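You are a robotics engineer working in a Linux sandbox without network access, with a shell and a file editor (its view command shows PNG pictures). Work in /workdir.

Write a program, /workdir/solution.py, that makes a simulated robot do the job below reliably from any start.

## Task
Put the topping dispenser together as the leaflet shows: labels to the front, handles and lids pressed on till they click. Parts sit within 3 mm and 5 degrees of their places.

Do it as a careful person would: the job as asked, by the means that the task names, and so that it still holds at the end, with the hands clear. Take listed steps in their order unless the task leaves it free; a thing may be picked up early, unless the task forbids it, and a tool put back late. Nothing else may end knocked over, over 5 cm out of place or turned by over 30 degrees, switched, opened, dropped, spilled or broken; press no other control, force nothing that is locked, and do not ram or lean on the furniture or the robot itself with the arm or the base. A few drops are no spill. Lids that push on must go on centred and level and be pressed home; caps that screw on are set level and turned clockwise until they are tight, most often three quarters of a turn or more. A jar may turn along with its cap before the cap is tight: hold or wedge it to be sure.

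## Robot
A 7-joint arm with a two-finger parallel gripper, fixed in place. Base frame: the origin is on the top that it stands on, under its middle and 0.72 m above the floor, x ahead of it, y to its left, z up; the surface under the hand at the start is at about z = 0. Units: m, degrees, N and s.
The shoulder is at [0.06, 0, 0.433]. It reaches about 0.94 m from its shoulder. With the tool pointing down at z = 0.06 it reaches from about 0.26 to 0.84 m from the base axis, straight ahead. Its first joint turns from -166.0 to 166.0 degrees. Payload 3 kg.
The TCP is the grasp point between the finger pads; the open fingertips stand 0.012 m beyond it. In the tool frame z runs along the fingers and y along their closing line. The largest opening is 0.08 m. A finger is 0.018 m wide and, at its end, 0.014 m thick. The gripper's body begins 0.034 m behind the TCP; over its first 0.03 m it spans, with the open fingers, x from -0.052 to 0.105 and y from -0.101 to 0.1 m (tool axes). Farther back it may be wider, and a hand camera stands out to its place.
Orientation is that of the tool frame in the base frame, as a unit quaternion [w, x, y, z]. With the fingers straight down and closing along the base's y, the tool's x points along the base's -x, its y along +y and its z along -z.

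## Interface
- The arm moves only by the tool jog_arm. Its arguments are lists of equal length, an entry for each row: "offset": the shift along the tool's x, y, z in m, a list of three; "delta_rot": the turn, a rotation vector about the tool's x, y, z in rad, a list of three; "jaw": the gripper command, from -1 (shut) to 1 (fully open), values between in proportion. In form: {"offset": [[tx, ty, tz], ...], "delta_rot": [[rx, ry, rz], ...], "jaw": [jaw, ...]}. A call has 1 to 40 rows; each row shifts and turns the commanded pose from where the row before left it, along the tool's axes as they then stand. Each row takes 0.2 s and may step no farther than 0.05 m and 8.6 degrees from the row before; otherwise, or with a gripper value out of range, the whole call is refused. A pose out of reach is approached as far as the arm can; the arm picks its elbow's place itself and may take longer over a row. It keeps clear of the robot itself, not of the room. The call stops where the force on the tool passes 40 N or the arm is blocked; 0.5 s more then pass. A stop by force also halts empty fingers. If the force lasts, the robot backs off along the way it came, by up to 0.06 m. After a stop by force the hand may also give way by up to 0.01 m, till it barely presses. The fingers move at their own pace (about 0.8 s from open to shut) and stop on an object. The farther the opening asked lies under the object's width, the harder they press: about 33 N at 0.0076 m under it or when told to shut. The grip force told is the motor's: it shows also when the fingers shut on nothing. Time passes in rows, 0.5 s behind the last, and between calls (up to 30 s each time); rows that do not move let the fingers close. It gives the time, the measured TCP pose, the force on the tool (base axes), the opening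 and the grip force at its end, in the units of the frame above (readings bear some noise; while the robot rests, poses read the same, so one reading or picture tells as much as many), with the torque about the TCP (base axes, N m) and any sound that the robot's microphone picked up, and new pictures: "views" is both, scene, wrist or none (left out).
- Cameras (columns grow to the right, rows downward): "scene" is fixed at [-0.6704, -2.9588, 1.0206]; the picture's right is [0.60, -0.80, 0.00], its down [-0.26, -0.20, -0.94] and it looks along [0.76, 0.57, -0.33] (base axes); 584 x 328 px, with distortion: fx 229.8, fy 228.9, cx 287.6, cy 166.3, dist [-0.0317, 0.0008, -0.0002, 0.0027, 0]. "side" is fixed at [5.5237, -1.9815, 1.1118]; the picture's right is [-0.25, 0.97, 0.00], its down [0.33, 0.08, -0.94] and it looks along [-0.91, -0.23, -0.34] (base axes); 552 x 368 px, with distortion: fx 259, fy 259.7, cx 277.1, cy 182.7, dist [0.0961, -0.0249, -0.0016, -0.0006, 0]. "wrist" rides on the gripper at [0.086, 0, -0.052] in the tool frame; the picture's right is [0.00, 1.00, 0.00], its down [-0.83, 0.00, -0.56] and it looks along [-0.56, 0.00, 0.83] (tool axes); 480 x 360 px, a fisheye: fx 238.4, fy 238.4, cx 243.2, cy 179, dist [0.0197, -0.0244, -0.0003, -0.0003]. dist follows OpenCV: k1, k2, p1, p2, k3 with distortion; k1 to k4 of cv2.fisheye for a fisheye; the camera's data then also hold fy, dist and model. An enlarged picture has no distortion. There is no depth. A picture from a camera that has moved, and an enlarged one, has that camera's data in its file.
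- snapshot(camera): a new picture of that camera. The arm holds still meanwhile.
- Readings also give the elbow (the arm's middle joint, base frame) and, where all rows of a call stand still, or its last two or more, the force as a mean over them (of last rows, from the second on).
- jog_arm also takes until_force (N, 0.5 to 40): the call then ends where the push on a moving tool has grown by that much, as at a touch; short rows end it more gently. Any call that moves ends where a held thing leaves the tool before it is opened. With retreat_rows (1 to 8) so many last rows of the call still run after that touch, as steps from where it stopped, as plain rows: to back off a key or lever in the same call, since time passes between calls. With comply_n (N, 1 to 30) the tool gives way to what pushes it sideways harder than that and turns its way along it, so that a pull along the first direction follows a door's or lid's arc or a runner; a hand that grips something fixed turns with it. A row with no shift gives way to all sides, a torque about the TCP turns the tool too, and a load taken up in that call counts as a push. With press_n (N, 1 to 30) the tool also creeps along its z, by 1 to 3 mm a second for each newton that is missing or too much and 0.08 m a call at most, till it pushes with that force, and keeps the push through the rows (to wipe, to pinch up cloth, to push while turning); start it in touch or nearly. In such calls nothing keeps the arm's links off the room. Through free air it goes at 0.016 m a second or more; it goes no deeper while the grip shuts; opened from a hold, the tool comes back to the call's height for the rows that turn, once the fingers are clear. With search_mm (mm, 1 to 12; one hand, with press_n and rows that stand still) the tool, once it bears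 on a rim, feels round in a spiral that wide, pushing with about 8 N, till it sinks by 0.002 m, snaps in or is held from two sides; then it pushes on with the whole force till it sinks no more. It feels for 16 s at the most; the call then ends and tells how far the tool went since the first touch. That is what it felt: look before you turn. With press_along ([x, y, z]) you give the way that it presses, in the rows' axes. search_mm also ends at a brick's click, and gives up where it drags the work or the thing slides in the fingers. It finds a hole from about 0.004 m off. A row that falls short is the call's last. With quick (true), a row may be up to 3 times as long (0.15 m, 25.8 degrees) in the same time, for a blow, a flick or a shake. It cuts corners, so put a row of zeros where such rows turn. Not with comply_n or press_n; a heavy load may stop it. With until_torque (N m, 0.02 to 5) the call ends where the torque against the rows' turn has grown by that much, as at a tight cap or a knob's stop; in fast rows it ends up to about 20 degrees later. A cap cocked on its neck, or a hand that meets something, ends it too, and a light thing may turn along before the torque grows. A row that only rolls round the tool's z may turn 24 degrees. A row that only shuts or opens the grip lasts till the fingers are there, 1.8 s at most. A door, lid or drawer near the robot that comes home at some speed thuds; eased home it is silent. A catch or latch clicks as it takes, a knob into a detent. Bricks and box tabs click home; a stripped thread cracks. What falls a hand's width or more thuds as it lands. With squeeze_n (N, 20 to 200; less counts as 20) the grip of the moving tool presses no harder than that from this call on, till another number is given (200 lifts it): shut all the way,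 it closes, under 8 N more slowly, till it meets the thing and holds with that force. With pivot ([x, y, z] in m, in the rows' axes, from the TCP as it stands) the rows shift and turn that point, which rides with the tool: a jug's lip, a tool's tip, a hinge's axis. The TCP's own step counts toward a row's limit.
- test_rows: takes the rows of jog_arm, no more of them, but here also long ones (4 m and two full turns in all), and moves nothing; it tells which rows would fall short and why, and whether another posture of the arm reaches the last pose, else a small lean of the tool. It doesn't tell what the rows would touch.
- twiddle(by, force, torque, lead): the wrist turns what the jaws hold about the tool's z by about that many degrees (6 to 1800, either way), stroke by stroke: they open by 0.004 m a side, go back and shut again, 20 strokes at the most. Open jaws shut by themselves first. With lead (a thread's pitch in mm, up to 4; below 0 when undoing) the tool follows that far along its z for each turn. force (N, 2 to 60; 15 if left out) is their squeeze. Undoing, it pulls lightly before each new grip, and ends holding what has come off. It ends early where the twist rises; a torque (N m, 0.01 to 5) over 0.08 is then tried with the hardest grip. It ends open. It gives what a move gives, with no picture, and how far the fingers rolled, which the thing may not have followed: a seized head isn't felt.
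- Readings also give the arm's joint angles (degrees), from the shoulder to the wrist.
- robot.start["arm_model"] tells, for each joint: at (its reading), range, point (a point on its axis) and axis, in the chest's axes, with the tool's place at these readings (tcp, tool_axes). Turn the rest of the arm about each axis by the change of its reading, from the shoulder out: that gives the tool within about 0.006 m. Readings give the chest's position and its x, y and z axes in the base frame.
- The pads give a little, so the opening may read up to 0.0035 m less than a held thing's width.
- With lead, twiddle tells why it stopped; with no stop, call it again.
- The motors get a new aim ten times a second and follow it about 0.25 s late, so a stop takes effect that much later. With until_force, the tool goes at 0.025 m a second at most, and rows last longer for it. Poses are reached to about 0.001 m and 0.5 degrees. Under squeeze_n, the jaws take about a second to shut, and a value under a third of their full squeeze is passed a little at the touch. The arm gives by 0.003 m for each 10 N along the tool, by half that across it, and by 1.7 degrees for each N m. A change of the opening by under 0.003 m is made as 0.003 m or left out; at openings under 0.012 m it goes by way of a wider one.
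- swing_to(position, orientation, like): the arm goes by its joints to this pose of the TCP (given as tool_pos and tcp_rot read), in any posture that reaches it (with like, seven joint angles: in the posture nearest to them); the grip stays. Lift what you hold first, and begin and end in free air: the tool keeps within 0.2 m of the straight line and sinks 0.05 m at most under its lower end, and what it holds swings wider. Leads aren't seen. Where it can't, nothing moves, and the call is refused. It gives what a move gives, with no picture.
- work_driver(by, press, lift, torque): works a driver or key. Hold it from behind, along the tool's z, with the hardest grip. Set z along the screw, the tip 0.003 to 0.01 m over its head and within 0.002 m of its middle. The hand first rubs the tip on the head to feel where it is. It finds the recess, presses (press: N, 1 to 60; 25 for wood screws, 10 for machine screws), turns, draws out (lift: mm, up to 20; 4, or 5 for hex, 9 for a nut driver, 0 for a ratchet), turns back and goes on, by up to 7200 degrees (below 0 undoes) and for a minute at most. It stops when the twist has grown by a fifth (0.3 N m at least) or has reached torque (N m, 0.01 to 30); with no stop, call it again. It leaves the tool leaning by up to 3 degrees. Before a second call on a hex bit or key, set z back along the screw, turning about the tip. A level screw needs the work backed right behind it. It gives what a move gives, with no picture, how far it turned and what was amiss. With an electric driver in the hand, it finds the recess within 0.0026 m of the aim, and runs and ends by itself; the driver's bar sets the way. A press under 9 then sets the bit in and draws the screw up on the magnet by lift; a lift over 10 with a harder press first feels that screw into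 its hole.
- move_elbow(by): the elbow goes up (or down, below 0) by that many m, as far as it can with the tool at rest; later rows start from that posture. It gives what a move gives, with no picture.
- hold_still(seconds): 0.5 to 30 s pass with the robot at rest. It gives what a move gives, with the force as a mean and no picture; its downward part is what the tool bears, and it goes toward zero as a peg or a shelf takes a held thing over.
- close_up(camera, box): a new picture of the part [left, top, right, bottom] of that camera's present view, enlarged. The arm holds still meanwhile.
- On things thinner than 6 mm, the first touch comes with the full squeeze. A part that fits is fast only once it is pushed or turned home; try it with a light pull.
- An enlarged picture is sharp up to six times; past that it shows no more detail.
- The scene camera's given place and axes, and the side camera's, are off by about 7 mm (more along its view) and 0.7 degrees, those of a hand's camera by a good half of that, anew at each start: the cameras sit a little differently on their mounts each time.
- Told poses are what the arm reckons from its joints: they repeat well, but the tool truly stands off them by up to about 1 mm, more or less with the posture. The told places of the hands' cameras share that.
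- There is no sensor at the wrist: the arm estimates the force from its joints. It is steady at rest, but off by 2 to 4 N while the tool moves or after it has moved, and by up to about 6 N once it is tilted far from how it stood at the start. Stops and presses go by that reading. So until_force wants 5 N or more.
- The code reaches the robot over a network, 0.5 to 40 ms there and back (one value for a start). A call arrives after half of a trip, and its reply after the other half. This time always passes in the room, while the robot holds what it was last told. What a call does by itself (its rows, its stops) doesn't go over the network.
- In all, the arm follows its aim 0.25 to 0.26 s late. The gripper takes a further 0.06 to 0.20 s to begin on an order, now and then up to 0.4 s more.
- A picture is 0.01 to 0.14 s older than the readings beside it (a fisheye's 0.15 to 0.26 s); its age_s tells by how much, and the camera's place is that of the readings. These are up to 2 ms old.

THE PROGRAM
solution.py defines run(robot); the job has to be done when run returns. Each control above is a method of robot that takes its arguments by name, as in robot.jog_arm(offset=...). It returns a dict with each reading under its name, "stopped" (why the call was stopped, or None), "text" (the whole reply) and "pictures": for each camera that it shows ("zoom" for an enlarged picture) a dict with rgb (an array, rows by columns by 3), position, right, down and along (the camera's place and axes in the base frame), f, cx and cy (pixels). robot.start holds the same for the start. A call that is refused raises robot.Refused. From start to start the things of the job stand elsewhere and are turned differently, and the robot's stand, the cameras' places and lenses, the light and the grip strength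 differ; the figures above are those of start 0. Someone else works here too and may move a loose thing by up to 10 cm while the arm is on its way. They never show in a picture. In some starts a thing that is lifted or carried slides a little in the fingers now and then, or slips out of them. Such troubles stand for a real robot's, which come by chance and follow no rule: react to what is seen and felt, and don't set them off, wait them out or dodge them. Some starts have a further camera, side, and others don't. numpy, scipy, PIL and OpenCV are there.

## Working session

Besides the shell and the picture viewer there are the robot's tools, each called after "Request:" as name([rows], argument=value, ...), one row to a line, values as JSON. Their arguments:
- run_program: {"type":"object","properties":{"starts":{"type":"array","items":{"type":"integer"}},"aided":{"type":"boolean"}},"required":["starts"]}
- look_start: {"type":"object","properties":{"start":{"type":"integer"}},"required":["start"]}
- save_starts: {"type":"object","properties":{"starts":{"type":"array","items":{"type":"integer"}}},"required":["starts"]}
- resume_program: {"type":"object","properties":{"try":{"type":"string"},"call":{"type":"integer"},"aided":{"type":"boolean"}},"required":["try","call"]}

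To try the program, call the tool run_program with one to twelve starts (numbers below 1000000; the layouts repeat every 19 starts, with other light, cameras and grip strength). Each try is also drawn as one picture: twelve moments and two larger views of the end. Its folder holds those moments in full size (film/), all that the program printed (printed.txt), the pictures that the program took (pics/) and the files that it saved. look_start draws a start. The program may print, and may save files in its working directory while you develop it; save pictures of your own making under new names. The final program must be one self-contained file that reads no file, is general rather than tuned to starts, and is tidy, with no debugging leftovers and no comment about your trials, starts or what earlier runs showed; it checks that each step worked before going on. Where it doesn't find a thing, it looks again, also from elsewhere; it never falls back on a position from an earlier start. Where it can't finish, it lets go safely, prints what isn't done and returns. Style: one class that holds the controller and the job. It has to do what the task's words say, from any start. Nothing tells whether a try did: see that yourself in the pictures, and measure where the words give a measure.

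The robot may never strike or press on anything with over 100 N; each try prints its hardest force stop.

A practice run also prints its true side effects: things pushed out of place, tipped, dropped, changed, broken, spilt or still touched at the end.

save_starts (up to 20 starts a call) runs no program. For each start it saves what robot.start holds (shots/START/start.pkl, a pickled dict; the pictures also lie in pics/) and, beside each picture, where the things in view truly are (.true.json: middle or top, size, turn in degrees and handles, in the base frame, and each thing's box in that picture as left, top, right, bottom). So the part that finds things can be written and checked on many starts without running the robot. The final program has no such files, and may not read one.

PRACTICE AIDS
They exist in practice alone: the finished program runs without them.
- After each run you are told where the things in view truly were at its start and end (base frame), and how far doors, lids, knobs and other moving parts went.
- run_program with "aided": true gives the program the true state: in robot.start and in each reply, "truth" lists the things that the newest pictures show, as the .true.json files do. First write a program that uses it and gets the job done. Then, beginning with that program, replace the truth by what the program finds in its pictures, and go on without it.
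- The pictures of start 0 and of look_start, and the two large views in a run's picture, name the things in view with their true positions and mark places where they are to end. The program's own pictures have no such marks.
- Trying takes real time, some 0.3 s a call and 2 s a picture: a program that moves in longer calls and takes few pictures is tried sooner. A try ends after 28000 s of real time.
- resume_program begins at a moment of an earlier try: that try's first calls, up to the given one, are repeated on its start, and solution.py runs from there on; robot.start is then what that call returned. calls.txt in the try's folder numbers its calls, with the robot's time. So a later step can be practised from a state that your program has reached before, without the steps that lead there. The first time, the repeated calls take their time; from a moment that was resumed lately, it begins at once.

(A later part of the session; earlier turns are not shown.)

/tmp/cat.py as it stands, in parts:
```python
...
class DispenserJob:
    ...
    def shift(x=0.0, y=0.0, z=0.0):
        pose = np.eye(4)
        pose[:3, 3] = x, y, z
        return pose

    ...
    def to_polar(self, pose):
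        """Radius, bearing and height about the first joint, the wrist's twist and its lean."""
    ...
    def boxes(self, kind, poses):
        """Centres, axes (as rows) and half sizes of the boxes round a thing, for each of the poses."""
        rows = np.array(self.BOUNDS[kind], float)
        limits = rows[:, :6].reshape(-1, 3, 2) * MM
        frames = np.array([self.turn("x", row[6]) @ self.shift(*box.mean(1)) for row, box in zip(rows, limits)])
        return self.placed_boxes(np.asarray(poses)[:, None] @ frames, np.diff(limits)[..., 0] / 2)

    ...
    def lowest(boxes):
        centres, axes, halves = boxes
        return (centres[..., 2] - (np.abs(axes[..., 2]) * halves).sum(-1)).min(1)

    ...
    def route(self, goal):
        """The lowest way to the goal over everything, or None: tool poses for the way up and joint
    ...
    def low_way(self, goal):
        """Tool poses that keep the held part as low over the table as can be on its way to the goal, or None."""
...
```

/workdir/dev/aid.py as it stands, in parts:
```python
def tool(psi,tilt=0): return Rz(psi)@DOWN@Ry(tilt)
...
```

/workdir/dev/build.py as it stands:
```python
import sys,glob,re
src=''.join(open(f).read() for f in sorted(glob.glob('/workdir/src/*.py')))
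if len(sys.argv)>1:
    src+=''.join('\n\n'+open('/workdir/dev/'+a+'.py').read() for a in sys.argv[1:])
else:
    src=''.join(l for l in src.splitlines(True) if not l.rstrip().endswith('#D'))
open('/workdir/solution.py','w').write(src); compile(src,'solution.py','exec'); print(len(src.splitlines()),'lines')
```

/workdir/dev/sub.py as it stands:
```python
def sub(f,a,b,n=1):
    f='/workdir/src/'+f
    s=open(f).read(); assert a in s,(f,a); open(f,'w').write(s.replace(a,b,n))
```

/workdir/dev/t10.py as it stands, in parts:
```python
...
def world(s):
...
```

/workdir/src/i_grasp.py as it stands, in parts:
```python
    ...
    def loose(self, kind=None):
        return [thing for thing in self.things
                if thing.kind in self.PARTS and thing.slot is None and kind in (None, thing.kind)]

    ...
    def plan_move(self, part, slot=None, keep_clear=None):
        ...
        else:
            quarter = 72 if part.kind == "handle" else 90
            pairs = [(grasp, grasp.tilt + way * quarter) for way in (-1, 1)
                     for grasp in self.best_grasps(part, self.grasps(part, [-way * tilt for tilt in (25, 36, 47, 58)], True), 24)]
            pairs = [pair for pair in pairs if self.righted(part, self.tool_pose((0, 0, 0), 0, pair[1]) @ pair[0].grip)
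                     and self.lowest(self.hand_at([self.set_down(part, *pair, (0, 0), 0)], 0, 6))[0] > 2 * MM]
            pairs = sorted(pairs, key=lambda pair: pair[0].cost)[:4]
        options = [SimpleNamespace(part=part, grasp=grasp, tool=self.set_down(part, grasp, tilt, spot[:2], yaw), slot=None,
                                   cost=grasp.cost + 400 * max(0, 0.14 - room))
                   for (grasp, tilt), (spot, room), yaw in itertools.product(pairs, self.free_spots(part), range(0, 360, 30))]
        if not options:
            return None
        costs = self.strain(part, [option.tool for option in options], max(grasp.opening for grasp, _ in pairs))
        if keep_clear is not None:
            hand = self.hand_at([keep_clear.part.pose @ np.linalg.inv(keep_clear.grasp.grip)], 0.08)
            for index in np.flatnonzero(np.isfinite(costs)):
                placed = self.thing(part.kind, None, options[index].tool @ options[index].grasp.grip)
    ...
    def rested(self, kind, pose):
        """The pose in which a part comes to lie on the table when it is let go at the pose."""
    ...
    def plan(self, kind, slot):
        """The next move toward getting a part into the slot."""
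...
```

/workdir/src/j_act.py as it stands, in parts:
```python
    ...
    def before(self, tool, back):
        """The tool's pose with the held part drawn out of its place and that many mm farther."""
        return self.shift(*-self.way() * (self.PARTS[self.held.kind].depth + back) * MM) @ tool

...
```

```bash
cd /workdir && cat > dev/t31.py <<'E'
from t10 import *
from scipy.spatial import ConvexHull
for s in ([int(a) for a in sys.argv[1:]] or D):
    j=world(s); j.things=[t for t in j.things if t.pose[2,3]>-0.5]; out=[]; t0=time.time(); tc=[]
    j.table=ConvexHull([t.pose[:2,3] for t in j.things if t.kind!='leaflet']).equations
    for k in j.PARTS:
        order=sorted((0,1),key=lambda sl:j.to_polar(j.stand.pose@j.shift(0.1*sl-0.05)@j.DOWN)[0])
        for slot in order:
            for n in range(6):
                try: p=j.plan(k,slot)
                except RuntimeError as e:
                    out.append('FAIL '+k); part=j.loose(k)[0]; part.pose=j.goal(k,slot); part.slot=slot; break
                j.held,j.grip,j.width=p.part,p.grasp.grip,p.grasp.width
                j.tool=j.shift(z=0.02)@p.part.pose@np.linalg.inv(j.grip)
                goal=j.shift(z=0.03)@p.tool if p.slot is None else j.before(p.tool,15)
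                t1=time.time(); w=j.low_way(goal); tc.append(time.time()-t1)
                if w is None: c='NONE(%s)'%('noroute' if j.route(goal) is None else 'high')
                else:
                    low=j.lowest(j.boxes(p.part.kind,np.array(w)@j.grip))*100; c='%d:%.0f/%.0f'%(len(w),np.median(low),low.max())
                j.held=None
                if p.slot is None:
                    p.part.pose=j.rested(p.part.kind,p.tool@p.grasp.grip); out.append('mv-%s %s'%(p.part.kind[:2],c))
                else:
                    p.part.pose=p.tool@p.grasp.grip; p.part.slot=slot; out.append('%s %s'%(k[:2].upper(),c)); break
            else:
                out.append('LOOP '+k); part=j.loose(k)[0]; part.pose=j.goal(k,slot); part.slot=slot
    print(s,' | '.join(out),'%.0fs %.1f'%(time.time()-t0,max(tc)),flush=True)
E
export OMP_NUM_THREADS=1 OPENBLAS_NUM_THREADS=1; python3 dev/t31.py 0 1 2 3 4 5 6 7 8 9 > /tmp/h.txt & python3 dev/t31.py 10 11 12 13 14 15 16 17 18; wait; cat /tmp/h.txt
```

```text
10 CH 18:13/13 | CH 38:13/16 | WH 30:11/19 | WH 27:9/19 | mv-ha 46:6/13 | HA 44:12/18 | mv-ha 26:2/4 | HA 24:11/14 | HO 26:10/20 | HO 30:15/27 | LI 29:19/28 | LI 33:23/29 14s 0.6
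11 CH 21:3/13 | CH 17:10/13 | WH 30:12/19 | mv-ho 27:14/14 | WH 29:11/19 | mv-ha 40:11/14 | HA 48:14/18 | mv-ha 43:7/13 | HA 12:12/12 | HO 31:6/20 | HO 52:17/27 | LI 29:9/28 | LI 24:19/28 14s 0.7
12 CH 25:4/13 | CH 21:13/13 | WH 48:9/19 | WH 49:5/19 | mv-ha 42:7/12 | HA 24:12/18 | mv-ha 24:11/16 | HA 19:12/18 | HO 27:8/20 | HO 18:13/20 | LI 42:10/28 | LI 25:17/28 13s 0.6
13 CH 14:12/13 | CH 18:10/13 | WH 33:8/18 | WH 23:16/19 | mv-ha 25:3/4 | HA 27:3/12 | mv-ha 28:9/13 | HA 26:13/18 | HO 34:13/20 | HO 69:17/27 | LI 31:12/28 | LI 27:17/28 14s 1.2
14 CH 19:12/13 | CH 14:12/13 | mv-wh 22:12/12 | WH 35:7/19 | mv-wh 20:3/5 | WH 18:14/19 | mv-ha 25:3/10 | HA 20:8/12 | mv-ho 33:5/5 | mv-ha 42:3/8 | HA 43:6/18 | HO 20:15/20 | HO 18:13/20 | LI 32:9/28 | LI 55:2/28 17s 0.6
15 CH 24:12/13 | CH 24:9/13 | WH 30:11/19 | mv-wh 7:3/3 | WH 21:14/18 | mv-ha 28:7/10 | HA 29:13/18 | mv-ha 30:3/9 | HA 23:5/12 | HO 25:18/20 | HO 23:14/20 | LI 28:14/28 | LI 33:12/28 13s 0.3
16 CH 27:8/13 | CH NONE(high) | WH 39:13/19 | WH 45:12/19 | mv-ha 54:5/8 | HA 25:12/18 | mv-ha 44:7/14 | HA 29:9/18 | HO 36:18/20 | HO 19:14/20 | LI 35:14/28 | LI 48:6/28 16s 0.8
17 CH 23:12/13 | CH 18:12/16 | WH 29:14/18 | mv-ho 21:5/8 | WH 29:11/19 | mv-ha 43:2/7 | HA 42:14/18 | mv-ha 26:3/8 | HA 19:12/15 | HO 22:12/20 | HO 31:14/27 | LI 28:8/28 | LI 27:17/28 16s 0.7
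18 CH 39:7/13 | CH 20:9/13 | WH 40:5/19 | WH 38:7/19 | mv-ha 23:3/3 | HA 25:14/19 | mv-ha 42:4/13 | HA 34:15/20 | HO 27:6/20 | HO 29:12/20 | LI 25:12/28 | LI 39:7/28 18s 0.6
0 CH 19:11/13 | CH 15:11/13 | WH 40:8/19 | mv-wh 25:10/15 | WH 48:13/19 | mv-ha 54:13/18 | HA 17:10/17 | mv-ha 45:10/14 | HA 17:14/18 | HO 19:14/20 | HO 23:12/20 | LI 28:15/28 | LI 53:2/28 15s 0.6
1 CH 17:11/13 | CH 17:10/13 | WH 33:19/19 | mv-ho 19:3/3 | WH 20:8/19 | mv-ha 34:7/9 | HA 36:13/18 | mv-ha 35:5/13 | HA 18:12/15 | HO 22:15/20 | HO 24:12/20 | LI 44:3/28 | LI 22:14/28 12s 0.4
2 CH 31:6/13 | CH 14:12/13 | WH 30:7/19 | mv-wh 11:3/3 | WH 25:13/19 | mv-ha 26:8/10 | HA 30:15/20 | mv-ha 29:9/10 | HA 27:13/19 | HO 21:14/20 | HO 39:5/20 | LI 41:9/28 | LI 35:7/28 14s 0.5
3 CH 22:8/13 | CH 24:17/19 | WH 36:18/19 | mv-ho 35:9/20 | WH 26:12/19 | mv-ha 45:2/6 | HA 39:13/19 | mv-ha 41:4/10 | HA 16:11/15 | HO 40:7/20 | HO 31:20/27 | LI 27:14/28 | LI 33:21/28 15s 0.5
4 CH 28:13/13 | CH 31:12/19 | WH 20:14/18 | mv-wh 34:14/18 | WH 27:16/18 | mv-ha 31:12/13 | HA 18:14/18 | mv-ho 16:5/5 | mv-ha 36:2/5 | HA 30:13/17 | HO 31:6/20 | HO 33:10/20 | LI 47:2/28 | LI 24:16/28 15s 0.5
5 CH 40:10/13 | CH 32:12/19 | WH 26:8/19 | mv-wh 34:12/12 | WH 48:13/19 | mv-ha 47:7/13 | HA 12:12/12 | mv-ha 40:7/13 | HA 15:9/15 | HO 31:11/20 | HO 41:17/27 | LI 42:11/28 | LI 30:15/28 15s 0.7
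6 mv-ho 31:11/14 | CH 23:8/13 | CH 37:10/13 | WH 33:8/19 | mv-wh 21:5/8 | WH 32:13/19 | mv-ha 53:3/3 | HA 60:18/20 | mv-ha 44:3/7 | HA 25:8/18 | HO 25:13/20 | HO 18:15/20 | LI 28:16/28 | LI 34:8/28 19s 1.0
7 CH 28:9/13 | CH 26:7/13 | WH 32:14/18 | mv-wh 29:5/8 | WH 22:13/19 | mv-ha 36:2/7 | HA 19:11/17 | mv-ha 33:2/4 | HA 31:13/19 | HO 34:6/20 | HO 43:8/20 | LI 33:14/28 | LI 26:18/28 15s 0.7
8 CH 21:11/13 | CH 27:3/13 | WH 23:11/19 | mv-wh 24:3/5 | WH 26:5/19 | mv-ha 34:2/5 | HA 32:14/18 | mv-ha 28:3/5 | HA 15:3/12 | HO 45:14/20 | HO 34:4/20 | LI 43:2/28 | LI 63:28/28 17s 1.5
9 CH 37:12/13 | CH 28:14/19 | WH 27:13/19 | WH 23:13/19 | mv-ha 31:3/6 | HA 46:8/18 | mv-ha 36:4/8 | HA 28:13/19 | HO 19:14/20 | HO 39:14/20 | LI 33:14/28 | LI 43:7/28 14s 0.8
```

```bash
cd /workdir && python3 - <<'E'
import sys; sys.path.insert(0,'dev')
from sub import sub
sub('i_grasp.py','''cost=grasp.cost + 400 * max(0, 0.14 - room))''','''cost=grasp.cost + 400 * max(0, 0.14 - room) + 60 * np.linalg.norm(spot - part.pose[:3, 3]))''')
E
python3 dev/build.py dbg
```

```text
1670 lines
```

Request:
run_program(starts=[0,1,2,4,5,6,7,8,10,11,14,18], aided=true)

```text
start 0: the program ran to its end; ended at 924 s after 508 calls; force stops 1, the hardest at 40 N; side effects: togo was pushed out of place; togo leaflet was pushed out of place; picture: runs/022_start0/film.png
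truly, at the start (base frame, m): dispenser stand middle [0.334, -0.171, 0.053], turned 163.0 degrees; chute middle [0.182, -0.323, 0.042], turned -76.0 degrees; paddle wheel middle [0.359, -0.392, 0.018], turned 141.0 degrees; green hopper middle [0.567, -0.022, 0.048], turned -47.0 degrees; chute middle [0.449, 0.022, 0.042], turned -31.0 degrees; paddle wheel middle [0.632, -0.099, 0.018], turned 178.0 degrees; orange hopper middle [0.123, -0.181, 0.048], turned -33.0 degrees; dispenser handle middle [0.503, -0.26, 0.01], turned 46.0 degrees; hopper lid middle [0.221, -0.448, 0.013], turned 50.0 degrees; dispenser handle middle [0.538, -0.209, 0.01], turned -93.0 degrees; hopper lid middle [0.677, 0.063, 0.013], turned 9.0 degrees
truly, at the end (base frame, m): dispenser stand middle [0.334, -0.171, 0.053], turned 163.0 degrees; chute middle [0.285, -0.159, 0.119], turned -17.0 degrees; paddle wheel middle [0.287, -0.153, 0.13], turned 163.0 degrees; green hopper middle [0.567, -0.022, 0.048], turned -47.0 degrees; chute middle [0.38, -0.188, 0.119], turned -18.0 degrees; paddle wheel middle [0.383, -0.182, 0.13], turned 162.0 degrees; orange hopper middle [0.123, -0.181, 0.048], turned -33.0 degrees; dispenser handle middle [0.298, -0.118, 0.13], turned -17.0 degrees; hopper lid middle [0.221, -0.448, 0.013], turned 50.0 degrees; dispenser handle middle [0.394, -0.147, 0.13], turned 162.0 degrees; hopper lid middle [0.677, 0.063, 0.013], turned 9.0 degrees
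truly, parts that move: breakfast box left inner wall turns from 90 (shut) to 0 (open) degrees: 0 at the start, 0 to 0 on the way, 0 at the end; breakfast box left wall top turns from 90 (shut) to 0 (open) degrees: 0 at the start, 0 to 0 on the way, 0 at the end; breakfast box left outer wall turns from 90 (shut) to 0 (open) degrees: -0 at the start, -0 to -0 on the way, -0 at the end; breakfast box left lid wing turns from 90 (shut) to 0 (open) degrees: 0 at the start, 0 to 0 on the way, 0 at the end; breakfast box left back ear turns from 90 (shut) to 0 (open) degrees: 0 at the start, 0 to 0 on the way, 0 at the end; breakfast box tuck flap turns from 90 (shut) to 0 (open) degrees: -0 at the start, -0 to -0 on the way, -0 at the end; breakfast box left front ear turns from 90 (shut) to 0 (open) degrees: -0 at the start, -0 to -0 on the way, -0 at the end; breakfast box lid turns from 90 (shut) to 0 (open) degrees: 0 at the start, 0 to 0 on the way, 0 at the end
Stopped: there is no way to take a hopper and fit it
Not fitted: left hopper, right hopper, left lid, right lid

start 1: the program ran to its end; ended at 283 s after 146 calls; force stops 0; side effects: none; picture: runs/022_start1/film.png
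truly, at the start (base frame, m): dispenser stand middle [0.273, -0.189, 0.053], turned 138.0 degrees; chute middle [0.376, -0.079, 0.042], turned -3.0 degrees; paddle wheel middle [0.305, -0.395, 0.018], turned 88.0 degrees; green hopper middle [0.519, -0.067, 0.048], turned 102.0 degrees; chute middle [0.444, -0.023, 0.042], turned 133.0 degrees; paddle wheel middle [0.564, -0.146, 0.018], turned 134.0 degrees; orange hopper middle [0.084, -0.263, 0.048], turned -92.0 degrees; dispenser handle middle [0.467, -0.161, 0.01], turned 125.0 degrees; hopper lid middle [0.212, -0.337, 0.013], turned 60.0 degrees; dispenser handle middle [0.468, -0.251, 0.01], turned 44.0 degrees; hopper lid middle [0.647, 0.069, 0.013], turned 37.0 degrees
truly, at the end (base frame, m): dispenser stand middle [0.273, -0.189, 0.053], turned 138.0 degrees; chute middle [0.233, -0.158, 0.119], turned -42.0 degrees; paddle wheel middle [0.305, -0.395, 0.018], turned 88.0 degrees; green hopper middle [0.519, -0.067, 0.048], turned 102.0 degrees; chute middle [0.366, -0.094, 0.028], turned 135.0 degrees; paddle wheel middle [0.564, -0.146, 0.018], turned 134.0 degrees; orange hopper middle [0.084, -0.263, 0.048], turned -92.0 degrees; dispenser handle middle [0.467, -0.161, 0.01], turned 125.0 degrees; hopper lid middle [0.212, -0.337, 0.013], turned 60.0 degrees; dispenser handle middle [0.468, -0.251, 0.01], turned 44.0 degrees; hopper lid middle [0.647, 0.069, 0.013], turned 37.0 degrees
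truly, parts that move: breakfast box left inner wall turns from 90 (shut) to 0 (open) degrees: 0 at the start, 0 to 0 on the way, 0 at the end; breakfast box left wall top turns from 90 (shut) to 0 (open) degrees: 0 at the start, 0 to 0 on the way, 0 at the end; breakfast box left outer wall turns from 90 (shut) to 0 (open) degrees: -0 at the start, -0 to -0 on the way, -0 at the end; breakfast box left back ear turns from 90 (shut) to 0 (open) degrees: 0 at the start, 0 to 0 on the way, 0 at the end; breakfast box left front ear turns from 90 (shut) to 0 (open) degrees: -0 at the start, -0 to -0 on the way, -0 at the end
Stopped: there is no way to take a chute and fit it
Not fitted: left chute, left wheel, right wheel, left handle, right handle, left hopper, right hopper, left lid, right lid

start 2: the program ran to its end; ended at 787 s after 446 calls; force stops 0; side effects: none; picture: runs/022_start2/film.png
truly, at the start (base frame, m): dispenser stand middle [0.335, 0.246, 0.053], turned -64.0 degrees; chute middle [0.411, 0.069, 0.042], turned 57.0 degrees; paddle wheel middle [0.531, 0.048, 0.018], turned -180.0 degrees; green hopper middle [0.425, 0.497, 0.048], turned 90.0 degrees; chute middle [0.238, 0.442, 0.042], turned -54.0 degrees; paddle wheel middle [0.528, 0.404, 0.018], turned 170.0 degrees; orange hopper middle [0.275, 0.044, 0.048], turned -25.0 degrees; dispenser handle middle [0.504, 0.149, 0.01], turned 123.0 degrees; hopper lid middle [0.435, -0.029, 0.013], turned 148.0 degrees; dispenser handle middle [0.5, 0.237, 0.01], turned 36.0 degrees; hopper lid middle [0.504, 0.584, 0.013], turned 150.0 degrees
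truly, at the end (base frame, m): dispenser stand middle [0.335, 0.246, 0.053], turned -64.0 degrees; chute middle [0.36, 0.203, 0.119], turned -64.0 degrees; paddle wheel middle [0.353, 0.199, 0.13], turned -64.0 degrees; green hopper middle [0.316, 0.292, 0.199], turned -64.0 degrees; chute middle [0.315, 0.292, 0.119], turned -64.0 degrees; paddle wheel middle [0.308, 0.288, 0.13], turned -64.0 degrees; orange hopper middle [0.36, 0.203, 0.199], turned -63.0 degrees; dispenser handle middle [0.275, 0.272, 0.13], turned 116.0 degrees; hopper lid middle [0.36, 0.203, 0.252], turned -63.0 degrees; dispenser handle middle [0.321, 0.183, 0.13], turned -64.0 degrees; hopper lid middle [0.316, 0.292, 0.252], turned 26.0 degrees; leaflet middle [0.044, 0.447, 0.133], turned 87.0 degrees
truly, parts that move: breakfast box left inner wall turns from 90 (shut) to 0 (open) degrees: 0 at the start, 0 to 0 on the way, 0 at the end; breakfast box left wall top turns from 90 (shut) to 0 (open) degrees: 0 at the start, 0 to 0 on the way, 0 at the end; breakfast box left outer wall turns from 90 (shut) to 0 (open) degrees: -0 at the start, -0 to -0 on the way, -0 at the end; breakfast box left front ear turns from 90 (shut) to 0 (open) degrees: -0 at the start, -0 to -0 on the way, -0 at the end
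The dispenser is put together.

start 4: the program ran to its end; ended at 811 s after 445 calls; force stops 1, the hardest at 54 N; side effects: topper knob1 on the floor; picture: runs/022_start4/film.png
truly, at the start (base frame, m): dispenser stand middle [0.373, 0.285, 0.053], turned -99.0 degrees; chute middle [0.409, -0.041, 0.042], turned 93.0 degrees; paddle wheel middle [0.536, 0.029, 0.018], turned 144.0 degrees; green hopper middle [0.396, 0.496, 0.048], turned -40.0 degrees; chute middle [0.537, 0.195, 0.042], turned -174.0 degrees; paddle wheel middle [0.532, 0.429, 0.018], turned -174.0 degrees; orange hopper middle [0.436, 0.05, 0.048], turned 118.0 degrees; dispenser handle middle [0.427, 0.129, 0.01], turned 86.0 degrees; hopper lid middle [0.487, 0.542, 0.013], turned 101.0 degrees; leaflet middle [0.094, 0.463, 0.133], turned 98.0 degrees
truly, at the end (base frame, m): dispenser stand middle [0.373, 0.285, 0.053], turned -99.0 degrees; chute middle [0.384, 0.333, 0.119], turned 81.0 degrees; paddle wheel middle [0.36, 0.235, 0.13], turned -99.0 degrees; green hopper middle [0.396, 0.496, 0.048], turned -40.0 degrees; chute middle [0.368, 0.234, 0.119], turned 81.0 degrees; paddle wheel middle [0.377, 0.334, 0.13], turned -99.0 degrees; orange hopper middle [0.534, 0.248, 0.048], turned -180.0 degrees; dispenser handle middle [0.324, 0.241, 0.13], turned 81.0 degrees; hopper lid middle [0.466, -0.118, 0.013], turned -10.0 degrees; hopper lid middle [0.487, 0.542, 0.013], turned 101.0 degrees
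truly, parts that move: breakfast box left inner wall turns from 90 (shut) to 0 (open) degrees: 0 at the start, 0 to 0 on the way, 0 at the end; breakfast box left outer wall turns from 90 (shut) to 0 (open) degrees: -0 at the start, -0 to -0 on the way, -0 at the end; breakfast box left back ear turns from 90 (shut) to 0 (open) degrees: 0 at the start, 0 to 0 on the way, 0 at the end; breakfast box left front ear turns from 90 (shut) to 0 (open) degrees: -0 at the start, -0 to -0 on the way, -0 at the end; breakfast box left wall top turns from 90 (shut) to 0 (open) degrees: 0 at the start, 0 to 0 on the way, 0 at the end; breakfast box left lid wing turns from 90 (shut) to 0 (open) degrees: 0 at the start, 0 to 0 on the way, 0 at the end; breakfast box tuck flap turns from 90 (shut) to 0 (open) degrees: -0 at the start, -0 to -0 on the way, -0 at the end
Stopped: there is no way to take a handle and fit it
Not fitted: left handle, left hopper, right hopper, left lid, right lid

start 5: the program ran to its end; ended at 766 s after 432 calls; force stops 0; side effects: none; picture: runs/022_start5/film.png
truly, at the start (base frame, m): dispenser stand middle [0.237, 0.355, 0.053], turned 105.0 degrees; chute middle [0.293, -0.023, 0.042], turned 29.0 degrees; paddle wheel middle [0.415, 0.097, 0.018], turned 176.0 degrees; green hopper middle [0.283, 0.566, 0.048], turned -11.0 degrees; chute middle [0.398, 0.644, 0.042], turned -77.0 degrees; paddle wheel middle [0.403, 0.404, 0.018], turned -160.0 degrees; orange hopper middle [0.329, 0.164, 0.048], turned -35.0 degrees; dispenser handle middle [0.439, 0.251, 0.01], turned -84.0 degrees; hopper lid middle [0.401, -0.047, 0.013], turned 133.0 degrees; dispenser handle middle [0.387, 0.29, 0.01], turned 104.0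 degrees; hopper lid middle [0.41, 0.543, 0.013], turned 95.0 degrees; leaflet middle [-0.028, 0.485, 0.133], turned 99.0 degrees; apple juice pack middle [0.195, 0.745, 0.016], turned 174.0 degrees
truly, at the end (base frame, m): dispenser stand middle [0.237, 0.355, 0.053], turned 105.0 degrees; chute middle [0.221, 0.403, 0.119], turned 105.0 degrees; green hopper middle [0.246, 0.306, 0.199], turned 105.0 degrees; chute middle [0.247, 0.306, 0.119], turned 105.0 degrees; orange hopper middle [0.221, 0.403, 0.199], turned 105.0 degrees; dispenser handle middle [0.263, 0.414, 0.13], turned 106.0 degrees; hopper lid middle [0.246, 0.306, 0.252], turned -75.0 degrees; dispenser handle middle [0.288, 0.317, 0.13], turned -75.0 degrees; hopper lid middle [0.221, 0.403, 0.252], turned -165.0 degrees; leaflet middle [-0.028, 0.485, 0.133], turned 99.0 degrees
truly, parts that move: breakfast box lid turns from 90 (shut) to 0 (open) degrees: -0 at the start, -0 to -0 on the way, -0 at the end; breakfast box left inner wall turns from 90 (shut) to 0 (open) degrees: 0 at the start, 0 to 0 on the way, 0 at the end
The dispenser is put together.

start 6: the program ran to its end; ended at 1231 s after 594 calls; force stops 0; side effects: none; picture: runs/022_start6/film.png
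truly, at the start (base frame, m): dispenser stand middle [0.378, -0.001, 0.053], turned -133.0 degrees; chute middle [0.254, -0.282, 0.042], turned -74.0 degrees; paddle wheel middle [0.389, -0.301, 0.018], turned 99.0 degrees; green hopper middle [0.576, 0.063, 0.048], turned 48.0 degrees; chute middle [0.454, -0.114, 0.042], turned -105.0 degrees; paddle wheel middle [0.578, -0.044, 0.018], turned 153.0 degrees; orange hopper middle [0.225, -0.107, 0.048], turned -105.0 degrees; dispenser handle middle [0.475, -0.247, 0.01], turned 27.0 degrees; hopper lid middle [0.33, -0.378, 0.013], turned 31.0 degrees; dispenser handle middle [0.536, -0.184, 0.01], turned -114.0 degrees; hopper lid middle [0.793, 0.062, 0.013], turned 61.0 degrees; leaflet middle [0.369, 0.307, 0.133], turned 53.0 degrees
truly, at the end (base frame, m): dispenser stand middle [0.378, -0.001, 0.053], turned -133.0 degrees; chute middle [0.346, -0.039, 0.119], turned 47.0 degrees; paddle wheel middle [0.34, -0.034, 0.13], turned -132.0 degrees; green hopper middle [0.576, 0.063, 0.048], turned 48.0 degrees; chute middle [0.415, 0.034, 0.119], turned 47.0 degrees; paddle wheel middle [0.409, 0.038, 0.13], turned -133.0 degrees; orange hopper middle [0.26, -0.15, 0.048], turned 180.0 degrees; dispenser handle middle [0.449, -0.214, 0.016], turned -121.0 degrees; hopper lid middle [0.33, -0.378, 0.013], turned 31.0 degrees; dispenser handle middle [0.584, -0.108, 0.016], turned 89.0 degrees; hopper lid middle [0.793, 0.062, 0.013], turned 61.0 degrees
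truly, parts that move: breakfast box left inner wall turns from 90 (shut) to 0 (open) degrees: 0 at the start, 0 to 0 on the way, 0 at the end; breakfast box left wall top turns from 90 (shut) to 0 (open) degrees: 0 at the start, 0 to 0 on the way, 0 at the end; breakfast box left front ear turns from 90 (shut) to 0 (open) degrees: -0 at the start, -0 to -0 on the way, -0 at the end; breakfast box left outer wall turns from 90 (shut) to 0 (open) degrees: -0 at the start, -0 to -0 on the way, -0 at the end
Stopped: the handle has moved
Not fitted: left handle, right handle, left hopper, right hopper, left lid, right lid

start 7: the program ran to its end; ended at 1803 s after 967 calls; force stops 0; side effects: topper knob1 on the floor; picture: runs/022_start7/film.png
truly, at the start (base frame, m): dispenser stand middle [0.264, 0.259, 0.053], turned -102.0 degrees; chute middle [0.46, 0.236, 0.042], turned -174.0 degrees; paddle wheel middle [0.455, 0.043, 0.018], turned -162.0 degrees; green hopper middle [0.239, 0.535, 0.048], turned 69.0 degrees; chute middle [0.354, 0.442, 0.042], turned 162.0 degrees; paddle wheel middle [0.495, 0.489, 0.018], turned -161.0 degrees; orange hopper middle [0.34, 0.018, 0.048], turned -152.0 degrees; dispenser handle middle [0.385, 0.17, 0.01], turned 97.0 degrees; hopper lid middle [0.472, -0.058, 0.013], turned 70.0 degrees; dispenser handle middle [0.49, 0.326, 0.01], turned 95.0 degrees; hopper lid middle [0.446, 0.591, 0.013], turned 95.0 degrees
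truly, at the end (base frame, m): dispenser stand middle [0.264, 0.259, 0.053], turned -102.0 degrees; chute middle [0.257, 0.21, 0.119], turned 78.0 degrees; paddle wheel middle [0.269, 0.31, 0.13], turned -102.0 degrees; green hopper middle [0.239, 0.535, 0.048], turned 69.0 degrees; chute middle [0.277, 0.307, 0.119], turned -102.0 degrees; paddle wheel middle [0.251, 0.211, 0.13], turned -102.0 degrees; orange hopper middle [0.34, 0.018, 0.048], turned -152.0 degrees; dispenser handle middle [0.215, 0.218, 0.13], turned 78.0 degrees; hopper lid middle [0.472, -0.058, 0.013], turned 70.0 degrees; hopper lid middle [0.446, 0.591, 0.013], turned 95.0 degrees; leaflet middle [0.041, 0.52, 0.133], turned 85.0 degrees
truly, parts that move: breakfast box left inner wall turns from 90 (shut) to 0 (open) degrees: 0 at the start, 0 to 0 on the way, 0 at the end; breakfast box lid turns from 90 (shut) to 0 (open) degrees: -0 at the start, -0 to -0 on the way, -0 at the end; breakfast box front wall turns from 90 (shut) to 0 (open) degrees: 0 at the start, 0 to 0 on the way, 0 at the end; breakfast box left wall top turns from 90 (shut) to 0 (open) degrees: 0 at the start, 0 to 0 on the way, 0 at the end; breakfast box left outer wall turns from 90 (shut) to 0 (open) degrees: -0 at the start, -0 to -0 on the way, -0 at the end; breakfast box left front ear turns from 90 (shut) to 0 (open) degrees: -0 at the start, -0 to -0 on the way, -0 at the end; breakfast box left lid wing turns from 90 (shut) to 0 (open) degrees: 0 at the start, 0 to 0 on the way, 0 at the end; breakfast box left back ear turns from 90 (shut) to 0 (open) degrees: 0 at the start, 0 to 0 on the way, 0 at the end
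Stopped: no handle is to be seen
Not fitted: left handle, left hopper, right hopper, left lid, right lid

start 8: the program ran to its end; ended at 1575 s after 877 calls; force stops 1, the hardest at 41 N; side effects: none; picture: runs/022_start8/film.png
truly, at the start (base frame, m): dispenser stand middle [0.309, 0.514, 0.053], turned 1.0 degrees; chute middle [0.312, 0.179, 0.042], turned 109.0 degrees; paddle wheel middle [0.497, 0.053, 0.018], turned 176.0 degrees; green hopper middle [0.465, 0.576, 0.048], turned 1.0 degrees; chute middle [0.339, 0.365, 0.042], turned 125.0 degrees; paddle wheel middle [0.468, 0.363, 0.018], turned -146.0 degrees; orange hopper middle [0.37, 0.064, 0.048], turned 43.0 degrees; dispenser handle middle [0.42, 0.15, 0.01], turned 82.0 degrees; hopper lid middle [0.362, -0.037, 0.013], turned -33.0 degrees; dispenser handle middle [0.477, 0.167, 0.01], turned 60.0 degrees; hopper lid middle [0.491, 0.5, 0.013], turned 98.0 degrees; leaflet middle [0.061, 0.458, 0.133], turned 93.0 degrees; apple juice pack middle [0.245, 0.695, 0.016], turned 174.0 degrees
truly, at the end (base frame, m): dispenser stand middle [0.309, 0.514, 0.053], turned 2.0 degrees; chute middle [0.359, 0.518, 0.119], turned 1.0 degrees; paddle wheel middle [0.36, 0.509, 0.13], turned -179.0 degrees; green hopper middle [0.455, 0.544, 0.033], turned 50.0 degrees; chute middle [0.259, 0.516, 0.119], turned -178.0 degrees; paddle wheel middle [0.259, 0.51, 0.13], turned 1.0 degrees; orange hopper middle [0.37, 0.064, 0.048], turned 43.0 degrees; dispenser handle middle [0.36, 0.473, 0.13], turned -179.0 degrees; dispenser handle middle [0.26, 0.474, 0.13], turned -179.0 degrees; hopper lid middle [0.508, 0.485, 0.013], turned 90.0 degrees; apple juice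 pack middle [0.245, 0.695, 0.016], turned 174.0 degrees; leaflet middle [0.061, 0.458, 0.133], turned 93.0 degrees; breakfast box left inner wall middle [0.397, 0.767, 0.002], turned to 0.0 degrees (shut 90.0, open 0.0); breakfast box left back ear middle [0.304, 0.854, 0.002], turned to 0.0 degrees (shut 90.0, open 0.0); breakfast box left lid wing middle [0.211, 0.862, 0.002], turned to 0.0 degrees (shut 90.0, open 0.0)
truly, parts that move: breakfast box left inner wall turns from 90 (shut) to 0 (open) degrees: 0 at the start, 0 to 0 on the way, 0 at the end; breakfast box left wall top turns from 90 (shut) to 0 (open) degrees: 0 at the start, 0 to 0 on the way, 0 at the end; breakfast box left outer wall turns from 90 (shut) to 0 (open) degrees: -0 at the start, -0 to -0 on the way, -0 at the end; breakfast box left back ear turns from 90 (shut) to 0 (open) degrees: 0 at the start, 0 to 0 on the way, 0 at the end; breakfast box left front ear turns from 90 (shut) to 0 (open) degrees: -0 at the start, -0 to -0 on the way, -0 at the end; breakfast box left lid wing turns from 90 (shut) to 0 (open) degrees: 0 at the start, 0 to 0 on the way, 0 at the end
Stopped: no hopper is to be seen
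Not fitted: left hopper, right hopper, left lid, right lid

start 10: the program ran to its end; ended at 757 s after 436 calls; force stops 0; side effects: none; picture: runs/022_start10/film.png
truly, at the start (base frame, m): dispenser stand middle [0.327, 0.21, 0.053], turned 94.0 degrees; chute middle [0.394, 0.041, 0.042], turned -118.0 degrees; paddle wheel middle [0.513, 0.047, 0.018], turned 157.0 degrees; green hopper middle [0.282, 0.55, 0.048], turned -178.0 degrees; chute middle [0.32, 0.404, 0.042], turned -114.0 degrees; paddle wheel middle [0.509, 0.301, 0.018], turned 154.0 degrees; orange hopper middle [0.343, -0.072, 0.048], turned 144.0 degrees; dispenser handle middle [0.438, 0.208, 0.01], turned -36.0 degrees; hopper lid middle [0.524, -0.088, 0.013], turned 163.0 degrees; hopper lid middle [0.509, 0.554, 0.013], turned -118.0 degrees; leaflet middle [0.097, 0.474, 0.133], turned 102.0 degrees
truly, at the end (base frame, m): dispenser stand middle [0.326, 0.209, 0.053], turned 93.0 degrees; chute middle [0.321, 0.26, 0.119], turned 93.0 degrees; paddle wheel middle [0.326, 0.259, 0.13], turned 93.0 degrees; green hopper middle [0.326, 0.159, 0.199], turned 93.0 degrees; chute middle [0.326, 0.159, 0.119], turned -87.0 degrees; paddle wheel middle [0.333, 0.16, 0.13], turned 92.0 degrees; orange hopper middle [0.321, 0.26, 0.199], turned 93.0 degrees; hopper lid middle [0.326, 0.159, 0.252], turned 93.0 degrees; hopper lid middle [0.321, 0.26, 0.252], turned 93.0 degrees; leaflet middle [0.097, 0.474, 0.133], turned 102.0 degrees
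truly, parts that move: breakfast box left inner wall turns from 90 (shut) to 0 (open) degrees: 0 at the start, 0 to 0 on the way, 0 at the end; breakfast box lid turns from 90 (shut) to 0 (open) degrees: -0 at the start, -0 to -0 on the way, -0 at the end; breakfast box left wall top turns from 90 (shut) to 0 (open) degrees: 0 at the start, 0 to 0 on the way, 0 at the end; breakfast box left back ear turns from 90 (shut) to 0 (open) degrees: 0 at the start, 0 to 0 on the way, 0 at the end
The dispenser is put together.

start 11: the program ran to its end; ended at 891 s after 498 calls; force stops 0; side effects: none; picture: runs/022_start11/film.png
truly, at the start (base frame, m): dispenser stand middle [0.349, 0.332, 0.053], turned 111.0 degrees; chute middle [0.375, -0.052, 0.042], turned -44.0 degrees; paddle wheel middle [0.505, 0.085, 0.018], turned -159.0 degrees; green hopper middle [0.284, 0.522, 0.048], turned -163.0 degrees; chute middle [0.51, 0.302, 0.042], turned 112.0 degrees; paddle wheel middle [0.395, 0.55, 0.018], turned -153.0 degrees; orange hopper middle [0.263, 0.081, 0.048], turned -86.0 degrees; dispenser handle middle [0.542, 0.183, 0.01], turned 74.0 degrees; hopper lid middle [0.523, -0.029, 0.013], turned -70.0 degrees; dispenser handle middle [0.489, 0.386, 0.01], turned -78.0 degrees; hopper lid middle [0.479, 0.551, 0.013], turned -94.0 degrees
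truly, at the end (base frame, m): dispenser stand middle [0.349, 0.332, 0.053], turned 111.0 degrees; chute middle [0.365, 0.284, 0.119], turned -68.0 degrees; paddle wheel middle [0.372, 0.287, 0.13], turned 111.0 degrees; green hopper middle [0.365, 0.284, 0.199], turned 112.0 degrees; chute middle [0.329, 0.377, 0.119], turned -69.0 degrees; paddle wheel middle [0.337, 0.38, 0.13], turned 111.0 degrees; orange hopper middle [0.329, 0.377, 0.199], turned 111.0 degrees; dispenser handle middle [0.371, 0.394, 0.13], turned -69.0 degrees; hopper lid middle [0.365, 0.284, 0.252], turned 22.0 degrees; dispenser handle middle [0.406, 0.3, 0.13], turned 111.0 degrees; hopper lid middle [0.329, 0.377, 0.252], turned -159.0 degrees; leaflet middle [0.078, 0.44, 0.133], turned 107.0 degrees
truly, parts that move: breakfast box left inner wall turns from 90 (shut) to 0 (open) degrees: 0 at the start, 0 to 0 on the way, 0 at the end; breakfast box left back ear turns from 90 (shut) to 0 (open) degrees: 0 at the start, 0 to 0 on the way, 0 at the end; breakfast box left lid wing turns from 90 (shut) to 0 (open) degrees: 0 at the start, 0 to 0 on the way, 0 at the end; breakfast box left outer wall turns from 90 (shut) to 0 (open) degrees: -0 at the start, -0 to -0 on the way, -0 at the end; breakfast box left front ear turns from 90 (shut) to 0 (open) degrees: -0 at the start, -0 to -0 on the way, -0 at the end; breakfast box left wall top turns from 90 (shut) to 0 (open) degrees: 0 at the start, 0 to 0 on the way, 0 at the end
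The dispenser is put together.

start 14: the program ran to its end; ended at 1008 s after 561 calls; force stops 0; side effects: none; picture: runs/022_start14/film.png
truly, at the start (base frame, m): dispenser stand middle [0.246, 0.254, 0.053], turned 79.0 degrees; chute middle [0.347, 0.021, 0.042], turned 69.0 degrees; paddle wheel middle [0.501, 0.04, 0.018], turned 164.0 degrees; green hopper middle [0.377, 0.484, 0.048], turned -94.0 degrees; chute middle [0.275, 0.428, 0.042], turned -76.0 degrees; paddle wheel middle [0.479, 0.463, 0.018], turned -173.0 degrees; orange hopper middle [0.394, 0.136, 0.048], turned -80.0 degrees; dispenser handle middle [0.465, 0.186, 0.01], turned -63.0 degrees; hopper lid middle [0.469, -0.073, 0.013], turned -157.0 degrees; dispenser handle middle [0.366, 0.416, 0.01], turned 166.0 degrees; hopper lid middle [0.393, 0.688, 0.013], turned -147.0 degrees
truly, at the end (base frame, m): dispenser stand middle [0.246, 0.254, 0.053], turned 79.0 degrees; chute middle [0.234, 0.206, 0.119], turned 79.0 degrees; green hopper middle [0.233, 0.205, 0.199], turned 79.0 degrees; chute middle [0.253, 0.304, 0.119], turned -101.0 degrees; paddle wheel middle [0.261, 0.303, 0.13], turned 80.0 degrees; orange hopper middle [0.253, 0.305, 0.199], turned 79.0 degrees; hopper lid middle [0.233, 0.205, 0.252], turned 169.0 degrees; hopper lid middle [0.253, 0.305, 0.252], turned -11.0 degrees; leaflet middle [0.033, 0.474, 0.133], turned 85.0 degrees
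truly, parts that move: breakfast box left inner wall turns from 90 (shut) to 0 (open) degrees: 0 at the start, 0 to 0 on the way, 0 at the end; breakfast box left back ear turns from 90 (shut) to 0 (open) degrees: 0 at the start, 0 to 0 on the way, 0 at the end; breakfast box left lid wing turns from 90 (shut) to 0 (open) degrees: 0 at the start, 0 to 0 on the way, 0 at the end; breakfast box lid turns from 90 (shut) to 0 (open) degrees: -0 at the start, -0 to -0 on the way, -0 at the end; breakfast box front wall turns from 90 (shut) to 0 (open) degrees: 0 at the start, 0 to 0 on the way, 0 at the end
The dispenser is put together.

start 18: the program ran to its end; ended at 1458 s after 791 calls; force stops 0; side effects: none; picture: runs/022_start18/film.png
truly, at the start (base frame, m): dispenser stand middle [0.28, 0.225, 0.053], turned -33.0 degrees; chute middle [0.352, -0.049, 0.042], turned -95.0 degrees; paddle wheel middle [0.43, 0.018, 0.018], turned 171.0 degrees; green hopper middle [0.388, 0.638, 0.048], turned -77.0 degrees; chute middle [0.279, 0.403, 0.042], turned 132.0 degrees; paddle wheel middle [0.376, 0.438, 0.018], turned 163.0 degrees; orange hopper middle [0.292, 0.035, 0.048], turned 68.0 degrees; hopper lid middle [0.457, -0.071, 0.013], turned -80.0 degrees; dispenser handle middle [0.483, 0.376, 0.01], turned -88.0 degrees; hopper lid middle [0.404, 0.555, 0.013], turned 92.0 degrees; leaflet middle [0.044, 0.453, 0.133], turned 90.0 degrees
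truly, at the end (base frame, m): dispenser stand middle [0.28, 0.225, 0.053], turned -33.0 degrees; chute middle [0.324, 0.2, 0.119], turned -33.0 degrees; paddle wheel middle [0.32, 0.194, 0.13], turned 147.0 degrees; green hopper middle [0.388, 0.638, 0.048], turned -77.0 degrees; chute middle [0.24, 0.254, 0.119], turned 147.0 degrees; paddle wheel middle [0.236, 0.249, 0.13], turned -33.0 degrees; orange hopper middle [0.292, 0.035, 0.048], turned 68.0 degrees; dispenser handle middle [0.471, 0.123, 0.016], turned -90.0 degrees; hopper lid middle [0.457, -0.076, 0.013], turned -86.0 degrees; dispenser handle middle [0.47, 0.341, 0.016], turned 90.0 degrees; hopper lid middle [0.404, 0.555, 0.013], turned 92.0 degrees
truly, parts that move: breakfast box left inner wall turns from 90 (shut) to 0 (open) degrees: 0 at the start, 0 to 0 on the way, 0 at the end; breakfast box left wall top turns from 90 (shut) to 0 (open) degrees: 0 at the start, 0 to 0 on the way, 0 at the end; breakfast box left outer wall turns from 90 (shut) to 0 (open) degrees: -0 at the start, -0 to -0 on the way, -0 at the end
Stopped: the arm can't get there
Not fitted: left handle, right handle, left hopper, right hopper, left lid, right lid
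```

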